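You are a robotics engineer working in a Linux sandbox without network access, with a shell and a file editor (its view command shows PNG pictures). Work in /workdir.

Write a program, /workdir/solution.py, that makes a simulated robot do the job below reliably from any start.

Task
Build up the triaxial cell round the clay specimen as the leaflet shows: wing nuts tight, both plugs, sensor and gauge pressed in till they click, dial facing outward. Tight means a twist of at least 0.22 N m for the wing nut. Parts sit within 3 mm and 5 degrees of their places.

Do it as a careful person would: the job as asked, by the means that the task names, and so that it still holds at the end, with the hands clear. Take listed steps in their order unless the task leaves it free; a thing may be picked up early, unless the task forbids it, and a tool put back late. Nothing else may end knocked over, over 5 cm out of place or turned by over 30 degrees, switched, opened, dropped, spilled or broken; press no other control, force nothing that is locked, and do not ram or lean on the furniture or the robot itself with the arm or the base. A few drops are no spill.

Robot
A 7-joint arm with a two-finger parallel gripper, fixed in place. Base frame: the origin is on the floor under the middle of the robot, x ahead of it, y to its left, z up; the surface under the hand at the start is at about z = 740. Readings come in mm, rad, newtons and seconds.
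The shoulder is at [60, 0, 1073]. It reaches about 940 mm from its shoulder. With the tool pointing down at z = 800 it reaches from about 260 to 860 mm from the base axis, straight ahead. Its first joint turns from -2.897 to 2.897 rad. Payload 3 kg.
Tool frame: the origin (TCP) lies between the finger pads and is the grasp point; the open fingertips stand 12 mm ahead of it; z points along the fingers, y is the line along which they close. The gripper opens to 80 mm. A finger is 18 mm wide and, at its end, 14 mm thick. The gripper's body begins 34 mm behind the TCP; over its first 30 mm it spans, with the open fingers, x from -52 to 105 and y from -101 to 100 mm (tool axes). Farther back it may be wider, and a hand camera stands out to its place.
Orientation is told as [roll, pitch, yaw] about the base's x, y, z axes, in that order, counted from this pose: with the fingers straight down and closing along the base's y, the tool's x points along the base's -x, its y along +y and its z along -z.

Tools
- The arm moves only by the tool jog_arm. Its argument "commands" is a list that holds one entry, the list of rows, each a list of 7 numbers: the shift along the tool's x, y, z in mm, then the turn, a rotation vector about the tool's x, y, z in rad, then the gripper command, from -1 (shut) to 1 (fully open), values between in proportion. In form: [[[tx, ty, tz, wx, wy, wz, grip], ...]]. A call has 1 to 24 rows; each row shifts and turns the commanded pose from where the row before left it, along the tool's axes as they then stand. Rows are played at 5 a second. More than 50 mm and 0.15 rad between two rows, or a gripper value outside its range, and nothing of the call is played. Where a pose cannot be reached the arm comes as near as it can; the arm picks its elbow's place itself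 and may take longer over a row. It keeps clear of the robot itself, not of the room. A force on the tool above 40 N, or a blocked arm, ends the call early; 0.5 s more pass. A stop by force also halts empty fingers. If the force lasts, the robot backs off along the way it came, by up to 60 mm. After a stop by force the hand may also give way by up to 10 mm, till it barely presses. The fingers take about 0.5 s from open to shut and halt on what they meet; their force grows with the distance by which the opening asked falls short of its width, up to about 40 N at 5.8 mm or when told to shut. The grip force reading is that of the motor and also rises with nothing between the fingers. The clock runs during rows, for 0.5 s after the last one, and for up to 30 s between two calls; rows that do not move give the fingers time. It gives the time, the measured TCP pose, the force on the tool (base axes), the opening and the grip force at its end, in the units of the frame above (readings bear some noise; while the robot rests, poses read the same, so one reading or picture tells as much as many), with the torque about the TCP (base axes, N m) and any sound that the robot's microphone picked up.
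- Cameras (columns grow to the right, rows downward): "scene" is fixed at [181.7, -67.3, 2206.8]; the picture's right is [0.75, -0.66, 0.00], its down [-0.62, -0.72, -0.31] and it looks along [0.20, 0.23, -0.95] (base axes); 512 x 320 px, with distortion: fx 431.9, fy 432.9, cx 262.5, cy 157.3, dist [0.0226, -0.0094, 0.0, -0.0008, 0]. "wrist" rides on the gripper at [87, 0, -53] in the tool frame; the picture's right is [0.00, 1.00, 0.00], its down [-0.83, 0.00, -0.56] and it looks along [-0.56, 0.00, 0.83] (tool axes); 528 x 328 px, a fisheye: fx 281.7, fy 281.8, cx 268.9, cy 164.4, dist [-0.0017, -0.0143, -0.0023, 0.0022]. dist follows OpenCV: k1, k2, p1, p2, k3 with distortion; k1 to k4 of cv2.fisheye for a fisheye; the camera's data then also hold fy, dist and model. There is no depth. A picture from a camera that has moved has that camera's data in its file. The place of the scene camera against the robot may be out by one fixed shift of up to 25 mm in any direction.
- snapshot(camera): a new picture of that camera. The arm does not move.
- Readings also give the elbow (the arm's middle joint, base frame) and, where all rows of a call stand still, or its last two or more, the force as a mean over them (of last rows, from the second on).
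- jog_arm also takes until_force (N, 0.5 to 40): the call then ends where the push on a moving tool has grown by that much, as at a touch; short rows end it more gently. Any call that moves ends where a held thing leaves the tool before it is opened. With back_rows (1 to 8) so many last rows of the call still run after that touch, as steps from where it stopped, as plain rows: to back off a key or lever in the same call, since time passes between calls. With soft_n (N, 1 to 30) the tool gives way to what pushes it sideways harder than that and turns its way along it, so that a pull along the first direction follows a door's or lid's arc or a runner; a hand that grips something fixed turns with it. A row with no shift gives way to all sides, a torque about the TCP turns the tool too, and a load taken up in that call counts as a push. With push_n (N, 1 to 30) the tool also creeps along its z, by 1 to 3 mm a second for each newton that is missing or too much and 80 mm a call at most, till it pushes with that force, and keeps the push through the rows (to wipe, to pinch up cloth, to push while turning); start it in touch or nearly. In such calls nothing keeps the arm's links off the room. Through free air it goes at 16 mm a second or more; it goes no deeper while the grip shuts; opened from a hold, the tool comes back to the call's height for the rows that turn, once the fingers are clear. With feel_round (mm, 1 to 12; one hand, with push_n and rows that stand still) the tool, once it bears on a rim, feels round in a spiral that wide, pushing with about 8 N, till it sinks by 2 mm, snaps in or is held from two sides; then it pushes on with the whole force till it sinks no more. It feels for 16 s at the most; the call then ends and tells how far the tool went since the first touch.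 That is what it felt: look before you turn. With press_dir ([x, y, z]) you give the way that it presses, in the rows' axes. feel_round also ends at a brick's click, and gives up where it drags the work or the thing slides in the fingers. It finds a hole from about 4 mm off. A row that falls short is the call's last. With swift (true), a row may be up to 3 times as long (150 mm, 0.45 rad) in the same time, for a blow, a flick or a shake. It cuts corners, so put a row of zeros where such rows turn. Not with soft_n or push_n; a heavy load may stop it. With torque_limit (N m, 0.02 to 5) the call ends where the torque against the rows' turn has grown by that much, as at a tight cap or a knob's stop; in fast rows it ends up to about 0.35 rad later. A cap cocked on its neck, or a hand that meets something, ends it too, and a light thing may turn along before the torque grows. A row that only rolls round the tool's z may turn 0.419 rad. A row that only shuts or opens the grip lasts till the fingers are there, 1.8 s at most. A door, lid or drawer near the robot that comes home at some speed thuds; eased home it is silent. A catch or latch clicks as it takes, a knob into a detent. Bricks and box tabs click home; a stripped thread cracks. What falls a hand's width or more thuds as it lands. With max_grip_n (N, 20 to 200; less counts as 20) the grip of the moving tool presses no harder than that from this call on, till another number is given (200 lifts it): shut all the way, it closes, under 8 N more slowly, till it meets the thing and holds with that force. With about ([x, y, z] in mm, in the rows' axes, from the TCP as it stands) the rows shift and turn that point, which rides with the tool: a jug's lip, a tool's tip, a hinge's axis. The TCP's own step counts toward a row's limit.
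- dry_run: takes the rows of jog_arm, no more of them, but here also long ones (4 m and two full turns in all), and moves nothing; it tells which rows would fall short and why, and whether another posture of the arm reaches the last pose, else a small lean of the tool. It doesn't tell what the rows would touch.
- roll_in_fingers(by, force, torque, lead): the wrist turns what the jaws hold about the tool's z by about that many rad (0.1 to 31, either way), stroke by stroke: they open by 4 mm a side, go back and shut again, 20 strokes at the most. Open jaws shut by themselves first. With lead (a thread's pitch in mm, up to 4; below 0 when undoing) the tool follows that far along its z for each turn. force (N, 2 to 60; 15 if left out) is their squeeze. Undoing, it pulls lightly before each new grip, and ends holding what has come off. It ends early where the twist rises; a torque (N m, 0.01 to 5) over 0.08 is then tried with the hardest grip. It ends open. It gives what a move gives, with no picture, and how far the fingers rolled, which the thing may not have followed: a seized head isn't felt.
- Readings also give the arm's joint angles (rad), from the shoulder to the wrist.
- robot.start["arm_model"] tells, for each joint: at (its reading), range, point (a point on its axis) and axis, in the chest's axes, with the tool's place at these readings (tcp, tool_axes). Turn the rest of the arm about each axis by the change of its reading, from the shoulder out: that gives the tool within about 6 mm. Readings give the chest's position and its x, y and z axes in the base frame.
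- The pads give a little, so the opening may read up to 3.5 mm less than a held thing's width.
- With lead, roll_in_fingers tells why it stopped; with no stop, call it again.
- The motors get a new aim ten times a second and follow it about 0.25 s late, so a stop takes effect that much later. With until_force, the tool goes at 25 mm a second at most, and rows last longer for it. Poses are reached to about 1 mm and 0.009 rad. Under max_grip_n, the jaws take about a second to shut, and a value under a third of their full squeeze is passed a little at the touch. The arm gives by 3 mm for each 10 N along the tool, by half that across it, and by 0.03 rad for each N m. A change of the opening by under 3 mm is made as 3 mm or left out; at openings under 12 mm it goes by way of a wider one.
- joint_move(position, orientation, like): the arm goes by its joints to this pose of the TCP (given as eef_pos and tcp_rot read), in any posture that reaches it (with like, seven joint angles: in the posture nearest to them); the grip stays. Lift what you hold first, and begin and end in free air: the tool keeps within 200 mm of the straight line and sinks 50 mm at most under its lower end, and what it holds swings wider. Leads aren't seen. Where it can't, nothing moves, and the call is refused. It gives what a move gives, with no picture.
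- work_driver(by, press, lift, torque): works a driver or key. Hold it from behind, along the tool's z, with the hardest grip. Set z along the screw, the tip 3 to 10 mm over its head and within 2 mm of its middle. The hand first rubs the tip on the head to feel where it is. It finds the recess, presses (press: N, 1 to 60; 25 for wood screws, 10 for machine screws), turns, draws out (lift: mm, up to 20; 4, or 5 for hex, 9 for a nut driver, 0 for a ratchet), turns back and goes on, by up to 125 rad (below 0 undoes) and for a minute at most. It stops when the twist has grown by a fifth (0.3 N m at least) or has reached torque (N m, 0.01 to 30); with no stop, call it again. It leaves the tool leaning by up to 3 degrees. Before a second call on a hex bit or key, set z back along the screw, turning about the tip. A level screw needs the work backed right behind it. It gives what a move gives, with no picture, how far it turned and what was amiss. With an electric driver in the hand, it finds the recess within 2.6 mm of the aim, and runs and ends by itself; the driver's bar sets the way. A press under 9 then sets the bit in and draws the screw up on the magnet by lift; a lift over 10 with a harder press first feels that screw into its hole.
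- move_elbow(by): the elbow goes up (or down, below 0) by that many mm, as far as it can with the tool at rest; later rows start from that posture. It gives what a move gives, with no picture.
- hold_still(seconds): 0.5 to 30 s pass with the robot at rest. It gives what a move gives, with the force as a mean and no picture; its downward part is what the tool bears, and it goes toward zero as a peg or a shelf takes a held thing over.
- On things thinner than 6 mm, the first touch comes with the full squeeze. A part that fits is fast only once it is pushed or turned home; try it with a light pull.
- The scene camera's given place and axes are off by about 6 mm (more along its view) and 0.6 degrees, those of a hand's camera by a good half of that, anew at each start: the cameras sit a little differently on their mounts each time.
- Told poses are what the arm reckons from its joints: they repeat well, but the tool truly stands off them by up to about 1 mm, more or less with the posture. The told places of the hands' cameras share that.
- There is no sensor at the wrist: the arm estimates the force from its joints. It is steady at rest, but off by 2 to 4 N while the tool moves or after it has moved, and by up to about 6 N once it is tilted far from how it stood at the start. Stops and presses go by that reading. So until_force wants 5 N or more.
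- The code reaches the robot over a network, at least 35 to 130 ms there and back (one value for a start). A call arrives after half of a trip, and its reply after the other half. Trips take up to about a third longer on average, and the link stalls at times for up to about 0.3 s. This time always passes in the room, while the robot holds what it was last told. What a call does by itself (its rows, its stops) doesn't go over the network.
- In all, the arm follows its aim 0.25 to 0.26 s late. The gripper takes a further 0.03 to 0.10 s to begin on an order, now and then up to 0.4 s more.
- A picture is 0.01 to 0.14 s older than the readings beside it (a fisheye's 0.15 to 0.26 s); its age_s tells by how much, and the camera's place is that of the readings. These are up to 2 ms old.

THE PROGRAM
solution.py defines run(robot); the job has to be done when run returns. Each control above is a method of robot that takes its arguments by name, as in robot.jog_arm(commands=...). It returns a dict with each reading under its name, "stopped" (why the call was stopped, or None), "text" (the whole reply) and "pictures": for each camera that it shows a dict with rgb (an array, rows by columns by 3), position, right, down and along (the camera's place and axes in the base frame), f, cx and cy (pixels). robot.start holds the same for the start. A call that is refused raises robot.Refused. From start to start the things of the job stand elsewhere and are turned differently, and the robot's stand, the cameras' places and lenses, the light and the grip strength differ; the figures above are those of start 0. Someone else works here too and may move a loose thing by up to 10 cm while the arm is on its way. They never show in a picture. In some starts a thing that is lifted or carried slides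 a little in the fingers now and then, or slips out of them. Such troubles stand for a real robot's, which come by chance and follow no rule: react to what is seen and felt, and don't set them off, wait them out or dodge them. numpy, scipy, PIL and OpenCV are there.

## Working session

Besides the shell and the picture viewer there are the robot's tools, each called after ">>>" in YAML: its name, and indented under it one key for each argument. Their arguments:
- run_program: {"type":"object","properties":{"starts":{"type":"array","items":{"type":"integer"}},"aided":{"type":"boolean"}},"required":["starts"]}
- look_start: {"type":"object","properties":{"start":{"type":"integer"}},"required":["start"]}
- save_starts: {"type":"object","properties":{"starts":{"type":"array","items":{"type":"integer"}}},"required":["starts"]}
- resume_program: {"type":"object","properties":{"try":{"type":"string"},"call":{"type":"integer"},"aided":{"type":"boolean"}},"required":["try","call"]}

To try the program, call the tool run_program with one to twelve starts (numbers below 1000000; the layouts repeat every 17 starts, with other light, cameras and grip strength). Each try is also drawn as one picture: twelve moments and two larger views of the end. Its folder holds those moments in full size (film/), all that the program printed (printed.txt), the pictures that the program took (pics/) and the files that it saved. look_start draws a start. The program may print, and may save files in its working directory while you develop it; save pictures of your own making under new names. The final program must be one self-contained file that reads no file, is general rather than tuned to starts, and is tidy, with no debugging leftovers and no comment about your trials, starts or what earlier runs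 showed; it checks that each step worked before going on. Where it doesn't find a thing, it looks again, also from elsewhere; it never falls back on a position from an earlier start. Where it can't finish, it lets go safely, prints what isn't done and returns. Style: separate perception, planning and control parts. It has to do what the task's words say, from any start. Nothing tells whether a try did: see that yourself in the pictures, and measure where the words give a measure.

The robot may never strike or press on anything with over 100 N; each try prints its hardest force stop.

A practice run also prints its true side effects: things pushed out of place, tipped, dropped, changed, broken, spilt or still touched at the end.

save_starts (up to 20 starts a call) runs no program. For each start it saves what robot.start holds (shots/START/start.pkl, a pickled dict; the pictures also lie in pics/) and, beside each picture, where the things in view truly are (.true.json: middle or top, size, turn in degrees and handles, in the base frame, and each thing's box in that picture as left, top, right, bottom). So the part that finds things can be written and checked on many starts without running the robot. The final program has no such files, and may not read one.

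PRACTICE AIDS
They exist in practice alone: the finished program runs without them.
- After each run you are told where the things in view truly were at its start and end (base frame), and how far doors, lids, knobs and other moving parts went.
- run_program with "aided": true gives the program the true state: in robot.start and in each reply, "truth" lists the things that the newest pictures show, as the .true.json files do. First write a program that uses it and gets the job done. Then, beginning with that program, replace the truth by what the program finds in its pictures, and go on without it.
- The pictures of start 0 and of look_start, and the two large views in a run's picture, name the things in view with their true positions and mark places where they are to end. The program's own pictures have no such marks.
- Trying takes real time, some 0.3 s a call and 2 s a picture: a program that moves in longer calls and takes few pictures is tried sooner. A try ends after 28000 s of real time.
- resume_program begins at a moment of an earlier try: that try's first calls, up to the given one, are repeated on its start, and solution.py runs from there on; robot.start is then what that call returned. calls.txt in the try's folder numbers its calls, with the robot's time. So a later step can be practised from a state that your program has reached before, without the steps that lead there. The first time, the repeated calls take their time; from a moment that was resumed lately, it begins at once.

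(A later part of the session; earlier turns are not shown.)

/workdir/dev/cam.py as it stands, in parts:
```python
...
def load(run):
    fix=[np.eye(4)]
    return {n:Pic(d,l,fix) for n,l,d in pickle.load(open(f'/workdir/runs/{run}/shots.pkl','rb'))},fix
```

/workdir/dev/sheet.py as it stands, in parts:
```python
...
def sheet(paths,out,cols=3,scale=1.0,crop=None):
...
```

```bash
cd /workdir && cat dev/cam.py dev/basic.py dev/sheet.py dev/build.py && sed -n 1,200p dev/dims.py
```

```text
exec(open('/workdir/src/s00_header.py').read()); exec(open('/workdir/src/s10_geometry.py').read())
import pickle
np.set_printoptions(precision=3,suppress=True,linewidth=160)
DOWN=np.diag([-1.,1,-1])
def tool_of(l): return frame(l['eef_pos'],Rotation.from_euler('xyz',l['tcp_rot']).as_matrix()@DOWN)
class Pic:
    def __init__(s,d,l,fix):
        s.rgb=d['rgb'].astype(np.float32); s.d=d; s.l=l; s.fix=fix; s.tool=tool_of(l)
        U,_,V=np.linalg.svd(np.c_[d['right'],d['down'],d['along']]); s.told=frame(d['position'],U@V)
        s.smooth=cv2.GaussianBlur(s.rgb,(0,0),0.6); s.own=np.eye(4)
    @property
    def cam(s): return s.own@s.told@s.fix[0]
    def project(s,X):
        p=apply(inverse(s.cam),X); r=np.hypot(p[...,0],p[...,1])+1e-9; th=np.arctan2(r,p[...,2]); t2=th*th; k=s.d['dist']
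        td=th*(1+t2*(k[0]+t2*(k[1]+t2*(k[2]+t2*k[3]))))/r
        return np.stack([s.d['f']*td*p[...,0]+s.d['cx'],s.d['fy']*td*p[...,1]+s.d['cy']],-1)
    def ray(s,uv):
        uv=np.asarray(uv,float); x=(uv[...,0]-s.d['cx'])/s.d['f']; y=(uv[...,1]-s.d['cy'])/s.d['fy']; td=np.hypot(x,y)+1e-12; th=td.copy(); k=s.d['dist']
        for _ in range(8): t2=th*th; th=td/(1+t2*(k[0]+t2*(k[1]+t2*(k[2]+t2*k[3]))))
        return np.stack([x/td*np.sin(th),y/td*np.sin(th),np.cos(th)],-1)@s.cam[:3,:3].T
    def onplane(s,uv,z):
        d=s.ray(uv); c=s.cam[:3,3]; return c+d*((z-c[2])/d[...,2])[...,None]
    def match(s,shape,T,reach,fingers=True):
        p,t=shape.outline(apply(inverse(T),s.cam[:3,3])); X=apply(T,p); t=t@T[:3,:3].T
        uv=s.project(X); ok=(uv[:,0]>8)&(uv[:,0]<520)&(uv[:,1]>8)&(uv[:,1]<320)
        if fingers: ok&=~((uv[:,1]>232)&(abs(uv[:,0]-268)>90))
        X,t,uv,p=X[ok],t[ok],uv[ok],p[ok]
        if not len(X): return None
        J=np.stack([(s.project(X+0.05*e)-uv)/0.05 for e in np.eye(3)],-1)
        tt=unit(np.einsum('nij,nj->ni',J,t)); n=np.c_[-tt[:,1],tt[:,0]]; g=np.einsum('ni,nij->nj',n,J)
        o=np.arange(-reach-1,reach+1.01,0.5)
        prof=0
        for a in (-1,0,1):
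            q=(uv[:,None]+n[:,None]*o[None,:,None]+a*tt[:,None]).astype(np.float32)
            prof=prof+cv2.remap(s.smooth,q[...,0],q[...,1],cv2.INTER_CUBIC)/3
        gr=np.linalg.norm(prof[:,2:]-prof[:,:-2],axis=2)/1.732; o=o[1:-1]
        pk=(gr[:,1:-1]>=gr[:,2:])&(gr[:,1:-1]>=gr[:,:-2])
        sc=np.sqrt(gr[:,1:-1])*pk*np.exp(-0.5*(o[1:-1]/(0.7*reach))**2); k=sc.argmax(1)+1; i=np.arange(len(k))
        a,b,c=gr[i,k-1],gr[i,k],gr[i,k+1]; r=o[k]+0.25*np.clip((a-c)/(a-2*b+c-1e-9),-1,1)
        w=(sc.max(1)>0)*b**2/(b**2+25)
        return dict(X=X,g=g,r=r,w=w,uv=uv,n=n,p=p)
    def draw(s,items,scale=3,crop=None):
        im=cv2.resize(np.clip(s.rgb[:,:,::-1]*1.3,0,255).astype(np.uint8),None,fx=scale,fy=scale,interpolation=cv2.INTER_CUBIC); U=[]
        for shape,T in items:
            p,t=shape.outline(apply(inverse(T),s.cam[:3,3])); uv=(s.project(apply(T,p))+0.5)*scale-0.5; U.append(uv)
            for u,v in uv:
                if 0<=u<im.shape[1]-1 and 0<=v<im.shape[0]-1: im[int(round(v)),int(round(u))]=(0,255,0)
        if crop:
            U=np.vstack(U); c=((U.min(0)+U.max(0))/2).astype(int); im=cv2.getRectSubPix(im,crop,(float(c[0]),float(c[1])))
        return im
def load(run):
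    fix=[np.eye(4)]
    return {n:Pic(d,l,fix) for n,l,d in pickle.load(open(f'/workdir/runs/{run}/shots.pkl','rb'))},fix
import numpy as np, cv2, pickle, os, time, math
from scipy.spatial.transform import Rotation as Rot
R0=np.diag([-1.,1.,-1.])
def rot_of(rpy): return Rot.from_euler('xyz',rpy).as_matrix()@R0
def rpy_of(R): return Rot.from_matrix(R@R0).as_euler('xyz')
def Rz(a): return Rot.from_rotvec([0,0,a]).as_matrix()
def Ry(a): return Rot.from_rotvec([0,a,0]).as_matrix()
def Rx(a): return Rot.from_rotvec([a,0,0]).as_matrix()
CAM_P=np.array([87.,0,-53]); CAM_A=np.array([-0.5627,0,0.8267])
class Arm:
    def __init__(s,robot):
        s.r=robot; s.last=robot.start; s.grip=1.0; s.n=0
    @property
    def p(s): return np.array(s.last['eef_pos'],float)
    @property
    def R(s): return rot_of(s.last['tcp_rot'])
    def rows(s,p,R,step=45,astep=0.14,p0=None,R0_=None):
        p0=s.p if p0 is None else p0; Ra=s.R if R0_ is None else R0_
        rv=Rot.from_matrix(Ra.T@R).as_rotvec()
        n=max(1,int(np.ceil(max(np.linalg.norm(p-p0)/step,np.linalg.norm(rv)/astep))))
        out=[]
        for k in range(n):
            Rk=Ra@Rot.from_rotvec(rv*k/n).as_matrix()
            out.append(list(Rk.T@((p-p0)/n))+list(rv/n)+[s.grip])
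        return [[float(x) for x in r] for r in out]
    def move(s,p,R=None,step=45,astep=0.14,**kw):
        R=s.R if R is None else R
        rows=s.rows(np.array(p,float),R,step,astep)
        while rows:
            s.last=s.r.jog_arm(commands=[rows[:24]],**kw); rows=rows[24:]
            if s.last['stopped']: print('STOPPED',s.last['stopped']); break
        return s.last
    def jmove(s,p,R,like=None):
        kw={} if like is None else {'like':like}
        s.last=s.r.joint_move(position=[float(x) for x in p],orientation=[float(x) for x in rpy_of(R)],**kw); return s.last
    def snap(s,name,cam='wrist'):
        r=s.r.snapshot(camera=cam)
        pickle.dump(r,open(f'{name}.pkl','wb'))
        cv2.imwrite(f'{name}.png',r['pictures'][cam]['rgb'][:,:,::-1])
        return r
def look_pose(target,dist,yaw,pitch=0.0):
    """tool pose whose camera looks at target from dist; pitch>0 tilts the view toward straight down"""
    R=Rz(yaw)@Ry(pitch)@R0
    cam=np.array(target,float)-dist*(R@CAM_A)
    return cam-R@CAM_P,R
import cv2,numpy as np,sys,os
def sheet(paths,out,cols=3,scale=1.0,crop=None):
    ims=[]
    for p in paths:
        im=cv2.imread(p) if isinstance(p,str) else p
        if crop: im=im[crop[1]:crop[3],crop[0]:crop[2]]
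        im=cv2.resize(im,None,fx=scale,fy=scale,interpolation=cv2.INTER_CUBIC)
        if isinstance(p,str): cv2.putText(im,os.path.basename(p)[:-4],(5,16),0,0.55,(0,255,255),1)
        ims.append(im)
    h=max(i.shape[0] for i in ims); w=max(i.shape[1] for i in ims)
    ims=[cv2.copyMakeBorder(i,0,h-i.shape[0],0,w-i.shape[1],0) for i in ims]
    while len(ims)%cols: ims.append(ims[0]*0)
    cv2.imwrite(out,np.vstack([np.hstack(ims[k:k+cols]) for k in range(0,len(ims),cols)]))
if __name__=='__main__':
    a=sys.argv; sheet(a[5:],a[1],int(a[2]),float(a[3]),None if a[4]=='-' else [int(x) for x in a[4].split(',')])
import glob,sys
parts=[open(f).read().strip('\n') for f in sorted(glob.glob('/workdir/src/s*.py'))]
parts+=[open(f).read().strip('\n') for f in sys.argv[1:]]
src='\n\n\n'.join(parts)+'\n'
compile(src,'solution.py','exec')
open('/workdir/solution.py','w').write(src)
exec(open('/workdir/dev/cam.py').read())
from scipy.spatial import cKDTree
import sys; sys.path.insert(0,'/workdir/dev')
from sheet import sheet
def peg(r,lo,hi,at=None,ch=0,paint=None):
    return Turned([(0,lo),(r,lo),(r,hi),(0,hi)] ,at,paint)
class Obj:
    def __init__(s,build,dims,T,views,dof=(0,1,5),free=None):
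        s.build,s.dims,s.T,s.views,s.dof=build,dims,T,views,list(dof); s.free=list(dims) if free is None else free
def solve(objs,fixes,reaches,own=0.0,cal=True,verbose=True,intr=False):
    """objs: each has views (list of Pic) ; T may be list per run. dims shared through dict identity"""
    for reach in reaches:
        idx={}
        def col(k): return idx.setdefault(k,len(idx))
        blocks=[]; cache={}
        for oi,o in enumerate(objs):
            if id(o.dims) not in cache: cache[id(o.dims)]=(o.build(**o.dims),{k:o.build(**{**o.dims,k:o.dims[k]+0.01}) for k in o.free})
            sh,pert=cache[id(o.dims)]
            for p in o.views:
                m=p.match(sh,o.T,reach)
                if m is None: continue
                g,X=m['g'],m['X']; J=[];C=[]
                Jo=np.c_[g,np.cross(X-o.T[:3,3],g)]
                for d in o.dof: J.append(Jo[:,d]); C.append(col(('o',oi,d)))
                cam=p.cam; Xc=apply(inverse(cam),X); gc=g@cam[:3,:3]; Jc=-np.c_[gc,np.cross(Xc,gc)]
                if cal:
                    for d in range(6): J.append(Jc[:,d]); C.append(col(('f',id(p.fix),d)))
                if intr:
                    q=m['uv']-[p.d['cx'],p.d['cy']]; rad=(q*m['n']).sum(1); th2=(q*q).sum(1)/281.7**2
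                    for nm,v in (('f',rad/281.7),('k',rad*th2/100),('cx',m['n'][:,0]),('cy',m['n'][:,1])): J.append(v); C.append(col(('i',id(p.fix),nm)))
                if own:
                    Jw=-np.c_[g,np.cross(X-cam[:3,3],g)]
                    for d in range(6): J.append(Jw[:,d]); C.append(col(('v',id(p),d)))
                eye=apply(inverse(o.T),cam[:3,3])
                for k,s2 in pert.items():
                    q,_=s2.outline(eye); dd,ii=cKDTree(q).query(m['p']); dp=(q[ii]-m['p'])/0.01*(dd<0.04)[:,None]
                    J.append(((dp@o.T[:3,:3].T)*g).sum(1)); C.append(col(('d',id(o.dims),k)))
                blocks.append((np.array(J).T,np.array(C),m['r'],m['w'],p))
        n=len(idx); x=np.zeros(n); pics={id(p):p for o in objs for p in o.views}
        for it in range(4):
            H=np.eye(n)*1e-3; b=np.zeros(n); R=[]
            for J,C,r,w,p in blocks:
                e=r-J@x[C]; ww=w/(1+(e/max(0.3,reach/5))**2)**2/0.3**2*0.25; H[np.ix_(C,C)]+=J.T@(J*ww[:,None]); b[C]+=J.T@(ww*r); R.append(e[w>0.5])
            for k,i in idx.items():
                if k[0]=='v':
                    p=pics[k[1]]; cur=getattr(p,'ov',np.zeros(6))[k[2]]; s_=own*(1 if k[2]<3 else 0.0025); H[i,i]+=1/s_**2; b[i]-=cur/s_**2
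                if k[0]=='d': H[i,i]+=0.3
            x=np.linalg.solve(H,b)
        for oi,o in enumerate(objs):
            t=np.zeros(6)
            for d in o.dof: t[d]=x[idx[('o',oi,d)]] if ('o',oi,d) in idx else 0
            o.T=nudged(o.T,t)
        done=set()
        for o in objs:
            if id(o.dims) in done: continue
            done.add(id(o.dims))
            for k in o.free: o.dims[k]+=x[idx[('d',id(o.dims),k)]]
        if intr:
            for p in pics.values():
                G=lambda nm:x[idx[('i',id(p.fix),nm)]]
                p.d=dict(p.d); p.d['f']+=G('f'); p.d['fy']+=G('f'); p.d['cx']+=G('cx'); p.d['cy']+=G('cy'); p.d['dist']=p.d['dist']+[G('k')/100,0,0,0]
        for f in fixes:
            if ('f',id(f),0) in idx:
                t=np.array([x[idx[('f',id(f),d)]] for d in range(6)]); f[0]=f[0]@frame(t[:3],turn(t[3:])[:3,:3])
        if own:
            for p in pics.values():
                if ('v',id(p),0) not in idx: continue
                t=np.array([x[idx[('v',id(p),d)]] for d in range(6)]); c=p.cam; p.own=nudged(c,t)@inverse(c)@p.own; p.ov=getattr(p,'ov',np.zeros(6))+t
        if verbose: print('reach',reach,'median |e|',round(float(np.median(abs(np.concatenate(R)))),3))
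def rounded(h,r,n=5):
    return [(sx*(h-r)+r*math.cos(a),sy*(h-r)+r*math.sin(a)) for k,(sx,sy) in enumerate(((1,1),(-1,1),(-1,-1),(1,-1))) for a in k*math.pi/2+np.linspace(0,math.pi/2,n)]
def base(R,h,Rb,hb,Rp,hp,rod,rr,top,bx,by0,by1,bh,px,py,pr,ph,hole,ring):
    pcs=[Turned([(R,0),(R,h),(Rb,h),(Rb,hb),(Rp,hb),(Rp,hp),(0,hp)]),block((-bx,bx),(by0,by1),(0,bh))]
    pcs+=[Turned([(rr,h),(rr,top),(0,top)],shift(a*rod,b*rod)) for a in (-1,1) for b in (-1,1)]
    for a in (-1,0,1):
        at=shift(a*px,py); pcs+=[Turned([(pr,bh),(pr,ph),(0,ph)],at),mark(hole,ph,at),mark(ring,bh,at)]
    return Shape(pcs,3)
def head(h,cr,lo,t,rod,hole,vent,vr,br,top,bore):
    pcs=[Prism(rounded(h,cr,7),lo,t),Turned([(br+1,t),(br,t),(br,top),(0,top)]),mark(bore,top),mark(vr,t,shift(0,-vent))]
    pcs+=[mark(hole,t,shift(a*rod,b*rod)) for a in (-1,1) for b in (-1,1)]
    return Shape(pcs,2.5)
def ring(R,r,lo,hi): return Shape([Turned([(r,lo),(R,lo),(R,hi),(r,hi),(r,lo),(R,lo)],solid=False)],4,hull=[Rod(R,lo,hi)])
def cyl(R,lo,hi): return Shape([peg(R,lo,hi)],2)
def T_(x,y,yaw,z=740): return frame((x,y,z))@turn_z(math.radians(yaw))
def show(d): return {k:round(float(v),2) for k,v in d.items()}
def load_cal():
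    runs=[load(r) for r in ('007_start0','007_start17','007_start34')]
    M0=frame((86.6,0,-53.7),turn((-0.4678,-0.4678,1.5195))[:3,:3])
    for (P,fix),(f,own) in zip(runs,pickle.load(open('/workdir/dev/cal007.pkl','rb'))):
        fix[0]=f
        for n,p in P.items(): p.told=p.tool@M0; p.own=own[n]
    return runs
class Lines:
    def __init__(s,segs,sp=1.0):
        s.p=np.vstack([midpoints(a,b,np.linalg.norm(np.subtract(b,a))/n) for a,b,n in segs]); s.t=np.vstack([np.tile(unit(np.subtract(b,a)),(n,1)) for a,b,n in segs])
    def outline(s,eye): return s.p,s.t
def finger(side,x,tip,wb,out,d0,d1,k0,k1,x2,rear):
    L=[((x,wb,7),(x,wb,-4),10),((x,out,7),(x,out,-4),10),((x,wb+1,tip),(x,out-1,tip),4),((x,2,tip),(x,wb-1,tip),4),
       ((x2,d0,-8),(x2,d1,-19),12),((x2,k0,-8),(x2,k1,-19),12),((6,7.9,rear),(-6,7.9,rear),10)]
    return Lines([(np.multiply(a,(1,side,1)),np.multiply(b,(1,side,1)),n) for a,b,n in L])

def ortho(p,T,w,h,sc):
    g=np.stack(np.meshgrid(np.arange(-w,w,1/sc),np.arange(h,-h,-1/sc)),-1); uv=p.project(apply(T,np.concatenate([g,0*g[...,:1]],-1))).astype(np.float32)
    im=np.clip(cv2.remap(p.rgb,uv[...,0],uv[...,1],cv2.INTER_CUBIC)[:,:,::-1]*1.5,0,255).astype(np.uint8)
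    for x in range(-w//10*10,w,10):
        for y in range(-h//10*10,h+1,10): cv2.circle(im,(int((x+w)*sc),int((h-y)*sc)),1 if x or y else 3,(0,255,0),-1)
    return im
```

View /workdir/start0/pics/000_scene.png

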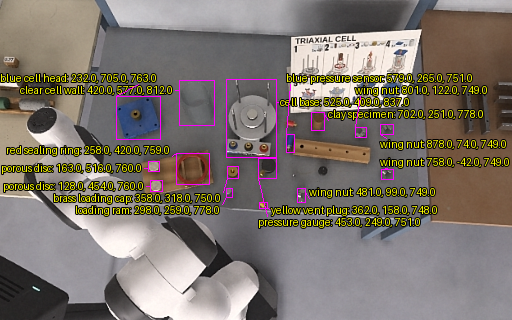

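View /workdir/start0/pics/000_wrist.png

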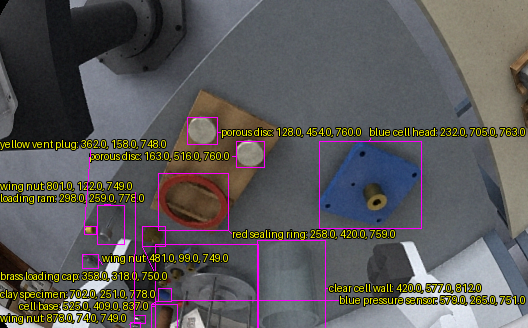

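```bash
cd /workdir && ls shots/0 shots/0/* runs/007_start0 runs/007_start0/pics | head -90; cat shots/0/*.true.json 2>/dev/null | head -c 5000; cat dev/e1.py dev/lst.py
```

```text
shots/0/start.pkl

runs/007_start0:
calls.txt
film
film.png
pics
printed.txt
shots.pkl
solution.py

runs/007_start0/pics:
000_scene.json
000_scene.png
000_wrist.json
000_wrist.png
008_wrist.json
008_wrist.png
014_wrist.json
014_wrist.png
020_wrist.json
020_wrist.png
026_wrist.json
026_wrist.png
032_wrist.json
032_wrist.png
038_wrist.json
038_wrist.png
044_wrist.json
044_wrist.png
050_wrist.json
050_wrist.png
056_wrist.json
056_wrist.png
064_wrist.json
064_wrist.png
070_wrist.json
070_wrist.png
076_wrist.json
076_wrist.png
082_wrist.json
082_wrist.png
088_wrist.json
088_wrist.png
094_wrist.json
094_wrist.png
100_wrist.json
100_wrist.png
106_wrist.json
106_wrist.png
112_wrist.json
112_wrist.png
120_wrist.json
120_wrist.png
126_wrist.json
126_wrist.png
132_wrist.json
132_wrist.png
138_wrist.json
138_wrist.png
144_wrist.json
144_wrist.png
149_wrist.json
149_wrist.png
155_wrist.json
155_wrist.png
161_wrist.json
161_wrist.png
167_wrist.json
167_wrist.png
172_wrist.json
172_wrist.png
178_wrist.json
178_wrist.png
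184_wrist.json
184_wrist.png
190_wrist.json
190_wrist.png
196_wrist.json
196_wrist.png
201_wrist.json
201_wrist.png
207_wrist.json
207_wrist.png
212_wrist.json
212_wrist.png
218_wrist.json
218_wrist.png
223_wrist.json
223_wrist.png
import json
def run(robot):
    a=Arm(robot)
    B=np.array([525,409,0.])-np.array([math.sin(math.radians(-48)),-math.cos(math.radians(-48)),0])*26
    shots=[]
    def view(n,tg,d,yaw,pitch):
        p,R=look_pose(tg,d,yaw,pitch)
        hi=1030
        near=np.linalg.norm((a.p-p)[:2])<1 
        a.jmove([a.p[0],a.p[1],max(hi,a.p[2])],a.R)
        try: a.jmove([p[0],p[1],max(hi,p[2])],R,like=[math.atan2(p[1],p[0]-60),0.2,0,1.9,0,1.2,-0.8])
        except robot.Refused as e: print(n,e); return
        a.move(p,R); 
        if a.last['stopped']: print(n)
        l=robot.hold_still(seconds=0.5)
        r=robot.snapshot(camera='wrist')
        shots.append((n,l,r['pictures']['wrist']))
    for k,(dy,pitch,d) in enumerate(((0,0.55,330),(0,0,360),(0,-0.4,380),(1.5,0.2,340),(-1.5,0.2,340),(3.1,0.55,330),(3.1,0.2,350),(0.8,0.3,330),(-0.8,0.3,330),(2.3,0.4,330))):
        view(f'base{k}',[B[0],B[1],800],d,0.72+dy,pitch)
    for n,tg,d,L in (('head',[232,705,755],170,((0,0.5),(0,0),(3.1,0.55),(1.5,0.1),(-1.5,0.1),(0,-0.5))),('tray',[200,455,760],200,((0,0.55),(0,0),(3.1,0.55),(1.5,0),(-1.5,0.3))),
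        ('block',[670,144,752],230,((0,0.55),(0,0),(3.1,0.55),(1.5,0.1),(-1.5,0.1))),('nut',[481,99,749],120,((0,0.55),(0,0),(3.1,0.55),(1.5,0),(-1.5,0),(3.1,0),(0.6,-0.35))),
        ('yellow',[362,158,748],150,((0,0.55),(3.1,0.55),(1.5,0.3))),('ram',[298,259,778],190,((0,0),(0.8,0),(-0.5,-0.3),(2.5,0.2))),('wall',[420,577,820],290,((0,0.55),(0,0),(0,-0.3),(3.1,0.55),(-1.5,0.1)))):
        for k,(dy,pitch) in enumerate(L):
            view(f'{n}{k}',tg,d,math.atan2(tg[1],tg[0]-60)+dy,pitch)
    for k,g in enumerate((0.5,0,-0.5,-1)):
        a.grip=g; a.move(a.p); l=robot.hold_still(seconds=1); shots.append((f'grip{k}',l,robot.snapshot(camera='wrist')['pictures']['wrist']))
    pickle.dump(shots,open('shots.pkl','wb'))
import json,pickle,collections,math,sys
by=collections.defaultdict(list)
for i in range(17):
    seen={}
    for c in ('scene','wrist'):
        d=json.load(open(f'shots/{i}/pics/000_{c}.true.json'))
        for t in d['things']:
            seen[(t['name'],tuple(t['centre']))]=t
    for k,t in seen.items(): by[t['name']].append((i,t))
for n,l in by.items():
    if n in ('cell base','red sealing ring','porous disc'): continue
    print(n,len(l),set(tuple(t['size']) for i,t in l),set((t['tilt'],)+tuple(t['foot_top_z']) for i,t in l))
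    print('   ',' '.join(f"{i}:({t['centre'][0]:.0f},{t['centre'][1]:.0f} r{math.hypot(t['centre'][0]-60,t['centre'][1]):.0f} y{t['yaw']:.0f})" for i,t in l))
```

```bash
cd /workdir && python3 -c "
import pickle,sys,cv2
sys.path.insert(0,'dev')
from sheet import sheet
S={n:d['rgb'][:,:,::-1].copy() for n,l,d in pickle.load(open('runs/007_start0/shots.pkl','rb'))}
print(list(S))
sheet([S[k] for k in ('base0','base1','base2','block0','block1','nut1','tray1','wall1','ram0')],'dev/a.png',3,1.0)
"; python3 dev/lst.py; python3 -c "
import json
d=json.load(open('/workdir/shots/0/pics/000_scene.true.json')) if __import__('os').path.exists('/workdir/shots/0/pics/000_scene.true.json') else None
print(d)
"; ls shots/1 shots/1/*; ls pics | head
```

```text
['base1', 'base2', 'base3', 'base4', 'base5', 'base6', 'base7', 'base8', 'base9', 'head1', 'head2', 'head3', 'head4', 'head5', 'tray0', 'tray1', 'tray2', 'tray3', 'block0', 'block1', 'block2', 'block3', 'block4', 'nut0', 'nut1', 'nut2', 'nut3', 'nut4', 'nut5', 'nut6', 'yellow0', 'yellow1', 'yellow2', 'ram0', 'ram1', 'ram2', 'ram3', 'wall1', 'wall2', 'wall3', 'wall4', 'grip0', 'grip1', 'grip2', 'grip3']
clay specimen 17 {(38.0, 38.0, 76.0)} {(0, 740.0, 816.0)}
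    0:(702,251 r689 y102) 1:(799,7 r739 y127) 2:(585,-114 r537 y13) 3:(862,226 r833 y-120) 4:(704,282 r703 y-156) 5:(718,-42 r659 y5) 6:(655,-35 r596 y66) 7:(696,-92 r643 y138) 8:(785,-43 r726 y-47) 9:(735,-15 r675 y147) 10:(620,-541 r779 y5) 11:(315,-107 r277 y101) 12:(378,-514 r604 y60) 13:(645,231 r629 y-134) 14:(890,172 r848 y-136) 15:(766,-96 r712 y176) 16:(421,-421 r555 y178)
brass loading cap 17 {(38.0, 38.0, 20.0)} {(0, 740.0, 760.0)}
    0:(358,318 r436 y-173) 1:(599,139 r557 y-41) 2:(807,-45 r748 y11) 3:(804,275 r793 y-85) 4:(360,199 r360 y19) 5:(897,126 r846 y-97) 6:(493,113 r448 y43) 7:(573,383 r640 y159) 8:(543,217 r530 y-9) 9:(549,260 r554 y29) 10:(479,106 r432 y-71) 11:(343,-351 r451 y-69) 12:(464,-675 r787 y131) 13:(215,289 r328 y-118) 14:(520,49 r463 y-96) 15:(297,303 r385 y-125) 16:(670,-312 r685 y134)
clear cell wall 17 {(104.0, 104.0, 145.0)} {(0, 740.0, 885.0)}
    0:(420,577 r680 y-26) 1:(415,505 r617 y-53) 2:(374,498 r589 y-92) 3:(425,668 r761 y14) 4:(331,518 r585 y-52) 5:(469,611 r735 y-132) 6:(446,595 r709 y98) 7:(347,559 r628 y-70) 8:(609,601 r814 y102) 9:(476,672 r790 y136) 10:(637,173 r602 y3) 11:(571,111 r523 y-36) 12:(506,41 r448 y-3) 13:(272,554 r593 y-87) 14:(488,400 r586 y73) 15:(365,577 r653 y-39) 16:(671,19 r611 y-78)
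blue cell head 17 {(132.0, 132.0, 46.0)} {(0, 740.0, 786.0)}
    0:(232,705 r726 y-21) 1:(446,680 r782 y-140) 2:(202,621 r637 y30) 3:(246,832 r853 y-106) 4:(363,715 r777 y23) 5:(249,699 r724 y162) 6:(301,705 r745 y-65) 7:(403,738 r814 y125) 8:(279,732 r764 y57) 9:(270,769 r797 y61) 10:(674,365 r714 y-52) 11:(639,314 r659 y-7) 12:(610,200 r585 y-66) 13:(175,784 r792 y-82) 14:(311,584 r636 y93) 15:(233,711 r732 y41) 16:(656,381 r707 y154)
loading ram 17 {(22.0, 22.0, 76.0)} {(0, 740.0, 816.0)}
    0:(298,259 r352 y156) 1:(834,-61 r776 y-92) 2:(661,217 r639 y-136) 3:(391,388 r510 y-5) 4:(909,43 r850 y177) 5:(731,316 r742 y-88) 6:(608,23 r548 y94) 7:(644,459 r743 y-43) 8:(698,65 r641 y-149) 9:(685,403 r744 y-7) 10:(715,-487 r816 y8) 11:(418,-288 r459 y-5) 12:(327,-649 r702 y50) 13:(486,299 r520 y-24) 14:(771,167 r730 y156) 15:(864,70 r807 y36) 16:(362,-382 r487 y145)
wing nut 68 {(46.0, 19.0, 24.0)} {(90, 734.0, 765.0), (94, 733.0, 765.0), (90, 740.0, 759.0)}
    0:(481,99 r432 y35) 0:(878,74 r821 y-13) 0:(758,-42 r699 y4) 0:(801,122 r751 y-176) 1:(554,88 r502 y138) 1:(899,-44 r840 y83) 1:(703,-11 r643 y-159) 1:(521,222 r512 y-115) 2:(483,2 r423 y24) 2:(426,82 r375 y-113) 2:(745,-179 r708 y-140) 2:(682,-78 r627 y-73) 3:(426,332 r494 y-93) 3:(524,183 r499 y29) 3:(742,72 r686 y-49) 3:(513,271 r528 y-130) 4:(550,79 r496 y105) 4:(538,182 r511 y-141) 4:(815,-67 r758 y-1) 4:(855,76 r799 y121) 5:(797,-78 r741 y-64) 5:(389,276 r429 y43) 5:(442,245 r454 y4) 5:(896,-26 r836 y-100) 6:(726,-104 r674 y-117) 6:(839,-34 r780 y116) 6:(788,-170 r748 y-91) 6:(669,255 r660 y-69) 7:(695,311 r707 y-136) 7:(516,75 r462 y42) 7:(634,68 r578 y45) 7:(587,32 r528 y120) 8:(443,247 r456 y64) 8:(720,324 r735 y-86) 8:(738,42 r679 y36) 8:(558,98 r508 y-27) 9:(461,206 r451 y61) 9:(695,116 r646 y-29) 9:(627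,-2 r567 y54) 9:(905,121 r854 y-166) 10:(412,18 r352 y-44) 10:(446,-528 r654 y103) 10:(424,-72 r371 y-17) 10:(409,-441 r562 y10) 11:(550,-374 r616 y-122) 11:(605,-321 r633 y-94) 11:(340,-427 r511 y80) 11:(595,-567 r780 y-154) 12:(315,-147 r294 y101) 12:(358,-254 r392 y109) 12:(569,-373 r631 y-87) 12:(319,-347 r433 y153) 13:(609,279 r616 y-92) 13:(453,90 r403 y-3) 13:(527,107 r479 y-14) 13:(609,-49 r551 y-88) 14:(440,102 r393 y-37) 14:(685,-84 r631 y130) 14:(847,-140 r799 y54) 14:(733,-152 r690 y121) 15:(430,257 r450 y-25) 15:(694,248 r681 y-16) 15:(652,-37 r593 y-175) 15:(547,64 r491 y-57) 16:(466,-250 r477 y-97) 16:(366,-503 r589 y165) 16:(434,-570 r682 y146) 16:(405,-251 r427 y-56)
yellow vent plug 17 {(16.0, 16.0, 26.0)} {(90, 740.0, 756.0)}
    0:(362,158 r341 y-82) 1:(734,-57 r676 y26) 2:(583,-18 r523 y-12) 3:(695,19 r635 y137) 4:(453,53 r397 y-174) 5:(658,164 r620 y22) 6:(678,66 r622 y105) 7:(860,42 r801 y-131) 8:(659,8 r599 y-52) 9:(559,191 r534 y171) 10:(571,-493 r710 y-24) 11:(446,-478 r614 y81) 12:(401,-353 r491 y-76) 13:(361,119 r324 y-42) 14:(609,33 r550 y-137) 15:(689,193 r658 y-79) 16:(408,-329 r479 y-166)
blue pressure sensor 17 {(22.0, 22.0, 64.0)} {(90, 738.0, 764.0), (90, 740.0, 762.0)}
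    0:(579,265 r583 y-142) 1:(699,291 r702 y81) 2:(596,112 r548 y119) 3:(619,117 r571 y-132) 4:(745,153 r702 y125) 5:(673,-88 r619 y-149) 6:(791,-116 r740 y-130) 7:(838,89 r783 y-139) 8:(622,-20 r562 y-79) 9:(737,273 r730 y-111) 10:(360,-297 r422 y115) 11:(401,-567 r662 y-109) 12:(430,-598 r703 y-81) 13:(563,36 r504 y164) 14:(929,4 r869 y-30) 15:(757,-2 r697 y50) 16:(512,-485 r663 y-111)
pressure gauge 8 {(50.0, 22.0, 79.0)} {(93, 738.0, 778.0), (90, 740.0, 762.0)}
    0:(453,249 r465 y98) 1:(462,234 r465 y-177) 3:(672,401 r732 y-157) 7:(723,16 r663 y-90) 8:(641,140 r598 y-167) 9:(603,83 r549 y-4) 15:(817,-18 r757 y-172) 16:(706,-228 r685 y-107)
steel ball 9 {(14.0, 14.0, 14.0)} {(0, 740.0, 754.0)}
    2:(700,-21 r640 y-8) 4:(713,-88 r659 y140) 5:(459,166 r432 y160) 6:(596,97 r545 y-91) 10:(488,-456 r625 y175) 11:(599,-435 r693 y69) 12:(407,-676 r760 y98) 13:(327,153 r308 y178) 14:(556,-28 r497 y-38)
{'time_s': 0.0, 'things': [{'name': 'cell base', 'centre': [525.0, 409.0, 837.0], 'size': [176.0, 228.0, 193.0], 'yaw': -48.0, 'tilt': 0, 'foot_top_z': [740.0, 933.0], 'box': [226, 79, 276, 157]}, {'name': 'red sealing ring', 'centre': [258.0, 420.0, 759.0], 'size': [114.0, 114.0, 5.0], 'yaw': -30.0, 'tilt': 0, 'foot_top_z': [757.0, 762.0], 'box': [176, 153, 209, 184]}, {'name': 'porous disc', 'centre': [128.0, 454.0, 760.0], 'size': [38.0, 38.0, 7.0], 'yaw': -30.0, 'tilt': 0, 'foot_top_z': [757.0, 764.0], 'box': [150, 180, 162, 191]}, {'name': 'clay specimen', 'centre': [702.0, 251.0, 778.0], 'size': [38.0, 38.0, 76.0], 'yaw': 102.0, 'tilt': 0, 'foot_top_z': [740.0, 816.0], 'box': [311, 112, 324, 130]}, {'name': 'porous disc', 'centre': [163.0, 516.0, 760.0], 'size': [38.0, 38.0, 7.0], 'yaw': -30.0, 'tilt': 0, 'foot_top_z': [757.0, 764.0], 'box': [148, 161, 159, 171]}, {'name':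 'brass loading cap', 'centre': [358.0, 318.0, 750.0], 'size': [38.0, 38.0, 20.0], 'yaw': -173.0, 'tilt': 0, 'foot_top_z': [740.0, 760.0], 'box': [227, 166, 238, 178]}, {'name': 'clear cell wall', 'centre': [420.0, 577.0, 812.0], 'size': [104.0, 104.0, 145.0], 'yaw': -26.0, 'tilt': 0, 'foot_top_z': [740.0, 885.0], 'box': [179, 80, 214, 125]}, {'name': 'blue cell head', 'centre': [232.0, 705.0, 763.0], 'size': [132.0, 132.0, 46.0], 'yaw': -21.0, 'tilt': 0, 'foot_top_z': [740.0, 786.0], 'box': [116, 96, 160, 139]}, {'name': 'loading ram', 'centre': [298.0, 259.0, 778.0], 'size': [22.0, 22.0, 76.0], 'yaw': 156.0, 'tilt': 0, 'foot_top_z': [740.0, 816.0], 'box': [226, 188, 232, 197]}, {'name': 'wing nut', 'centre': [481.0, 99.0, 749.0], 'size': [46.0, 19.0, 24.0], 'yaw': 35.0, 'tilt': 90, 'foot_top_z': [740.0, 759.0], 'box': [297, 188, 305, 202]}, {'name': 'wing nut', 'centre': [878.0, 74.0, 749.0], 'size': [46.0, 19.0, 24.0], 'yaw': -13.0, 'tilt': 90, 'foot_top_z': [740.0, 759.0], 'box': [380, 124, 393, 134]}, {'name': 'wing nut', 'centre': [758.0, -42.0, 749.0], 'size': [46.0, 19.0, 24.0], 'yaw': 4.0, 'tilt': 90, 'foot_top_z': [740.0, 759.0], 'box': [381, 169, 393, 179]}, {'name': 'wing nut', 'centre': [801.0, 122.0, 749.0], 'size': [46.0, 19.0, 24.0], 'yaw': -176.0, 'tilt': 90, 'foot_top_z': [740.0, 759.0], 'box': [355, 127, 366, 137]}, {'name': 'yellow vent plug', 'centre': [362.0, 158.0, 748.0], 'size': [16.0, 16.0, 26.0], 'yaw': -82.0, 'tilt': 90, 'foot_top_z': [740.0, 756.0], 'box': [259, 202, 267, 208]}, {'name': 'blue pressure sensor', 'centre': [579.0, 265.0, 751.0], 'size': [22.0, 22.0, 64.0], 'yaw': -142.0, 'tilt': 90, 'foot_top_z': [740.0, 762.0], 'box': [286, 134, 294, 152]}, {'name': 'pressure gauge', 'centre': [453.0, 249.0, 751.0], 'size': [50.0, 22.0, 79.0],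 'yaw': 98.0, 'tilt': 90, 'foot_top_z': [740.0, 762.0], 'box': [258, 158, 276, 178]}]}
shots/1/start.pkl

shots/1:
pics
start.pkl

shots/1/pics:
000_scene.json
000_scene.png
000_scene.true.json
000_wrist.json
000_wrist.png
000_wrist.true.jsonTraceback (most recent call last):
  File "<string>", line 7, in <module>
    sheet([S[k] for k in ('base0','base1','base2','block0','block1','nut1','tray1','wall1','ram0')],'dev/a.png',3,1.0)
           ~^^^
KeyError: 'base0'
```

View /workdir/dev/a.png

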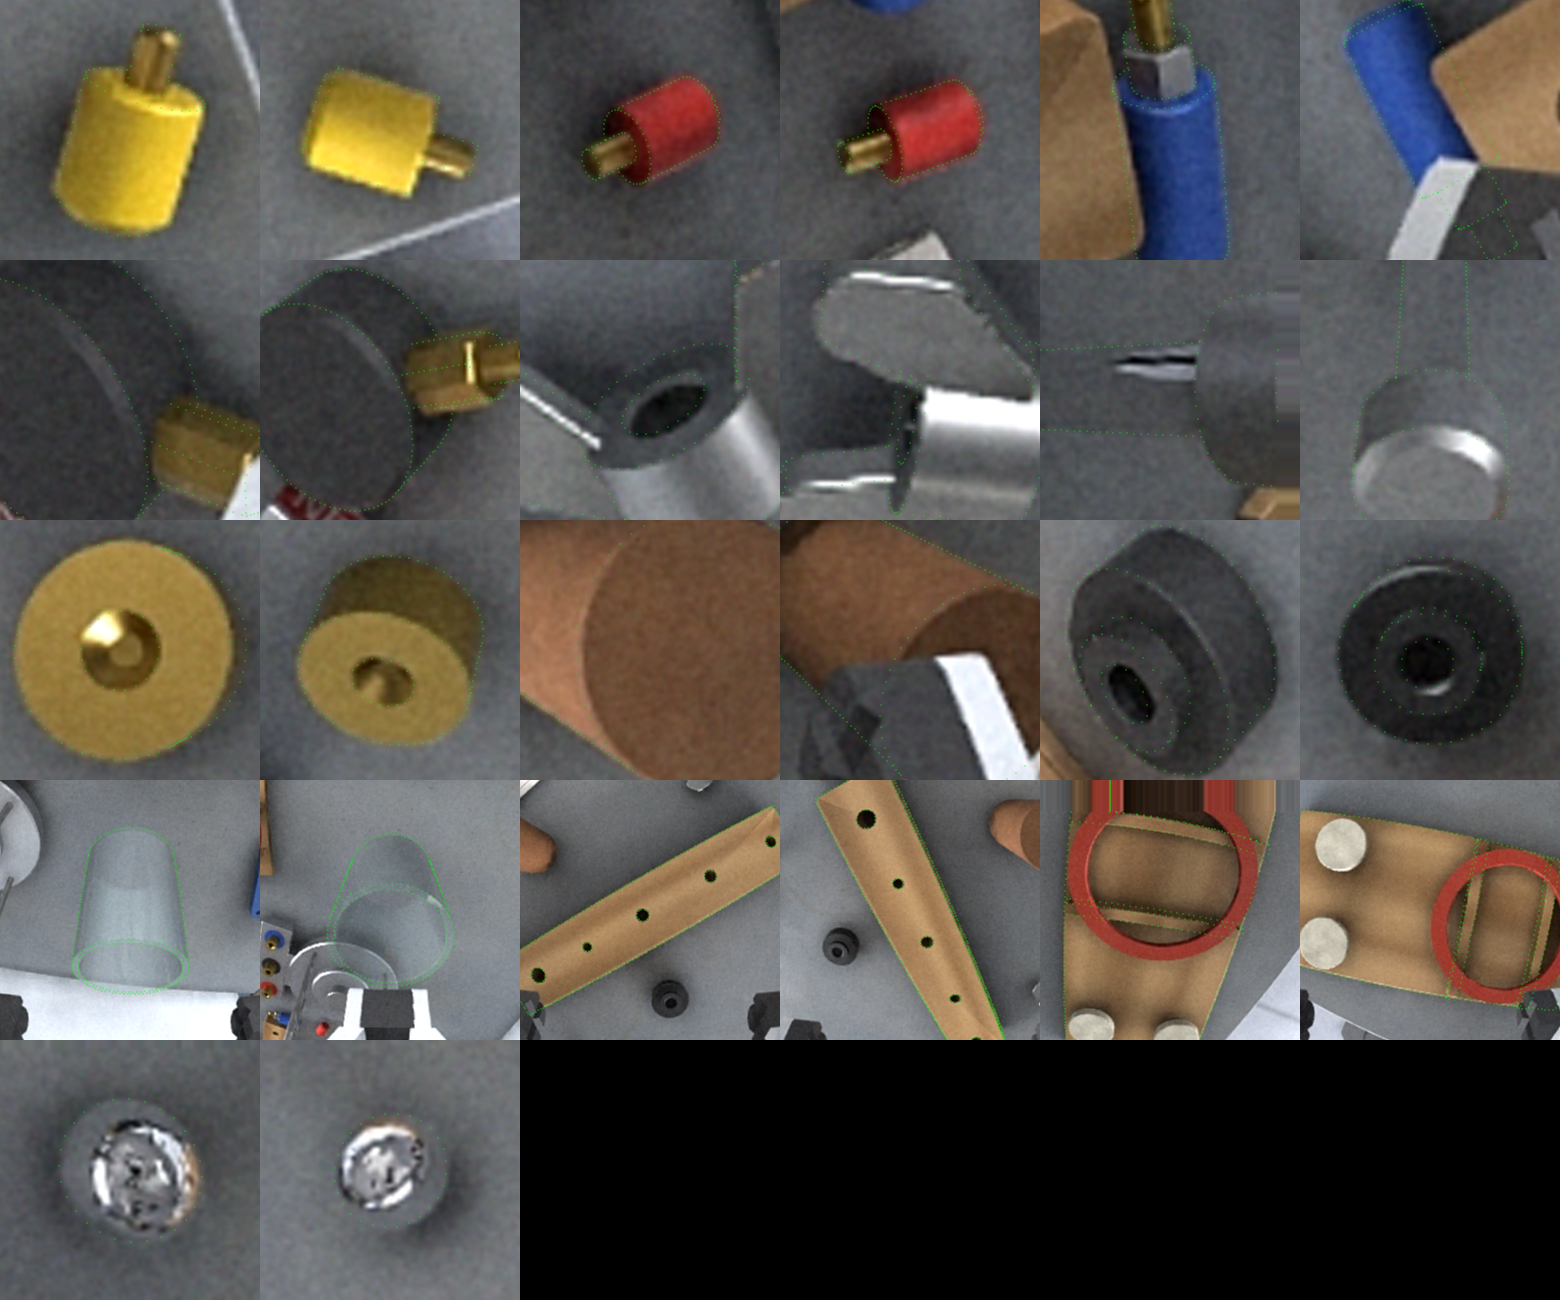

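```bash
cd /workdir && python3 -c "
import pickle,sys,cv2
sys.path.insert(0,'dev')
from sheet import sheet
S={n:d['rgb'][:,:,::-1].copy() for n,l,d in pickle.load(open('runs/007_start0/shots.pkl','rb'))}
sheet([S[k] for k in ('base1','base2','base3','base5','block0','block1','nut1','tray1','wall1','ram0','head1','base7')],'dev/a.png',3,1.0)
"; ls runs/00[345]*/pics runs/00[345]*/*.png | head -80
```

```text
runs/003_start0/L0.png
runs/003_start0/L1.png
runs/003_start0/L2.png
runs/003_start0/L3.png
runs/003_start0/L4.png
runs/003_start0/L5.png
runs/003_start0/L6.png
runs/003_start0/L7.png
runs/003_start0/L8.png
runs/003_start0/film.png
runs/003_start0/leaf0.png
runs/003_start0/leaf1.png
runs/003_start0/leaf2.png
runs/003_start0/leaf3.png
runs/003_start0/leaf4.png
runs/003_start0/leaf5.png
runs/003_start0/leaf6.png
runs/003_start0/leaf7.png
runs/003_start0/leaf8.png
runs/003_start0/v0.png
runs/004_start0/base0.png
runs/004_start0/base1.png
runs/004_start0/base2.png
runs/004_start0/block0.png
runs/004_start0/block1.png
runs/004_start0/block2.png
runs/004_start0/cap0.png
runs/004_start0/cap1.png
runs/004_start0/cap2.png
runs/004_start0/disc0.png
runs/004_start0/disc1.png
runs/004_start0/disc2.png
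runs/004_start0/film.png
runs/004_start0/gauge0.png
runs/004_start0/gauge1.png
runs/004_start0/gauge2.png
runs/004_start0/head0.png
runs/004_start0/head1.png
runs/004_start0/head2.png
runs/004_start0/nut0.png
runs/004_start0/nut1.png
runs/004_start0/nut2.png
runs/004_start0/nut20.png
runs/004_start0/nut21.png
runs/004_start0/nut22.png
runs/004_start0/ports0.png
runs/004_start0/ports1.png
runs/004_start0/ports2.png
runs/004_start0/puck0.png
runs/004_start0/puck1.png
runs/004_start0/puck2.png
runs/004_start0/ram0.png
runs/004_start0/ram1.png
runs/004_start0/ram2.png
runs/004_start0/red0.png
runs/004_start0/red1.png
runs/004_start0/red2.png
runs/004_start0/ring0.png
runs/004_start0/ring1.png
runs/004_start0/ring2.png
runs/004_start0/sensor0.png
runs/004_start0/sensor1.png
runs/004_start0/sensor2.png
runs/004_start0/tray0.png
runs/004_start0/tray1.png
runs/004_start0/tray2.png
runs/004_start0/wall0.png
runs/004_start0/wall1.png
runs/004_start0/wall2.png
runs/004_start0/yellow0.png
runs/004_start0/yellow1.png
runs/004_start0/yellow2.png
runs/005_start4/film.png
runs/005_start4/g0.png
runs/005_start4/g1.png
runs/005_start4/g2.png
runs/005_start4/g3.png
runs/005_start4/gc.png
runs/005_start4/gcw.png
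```

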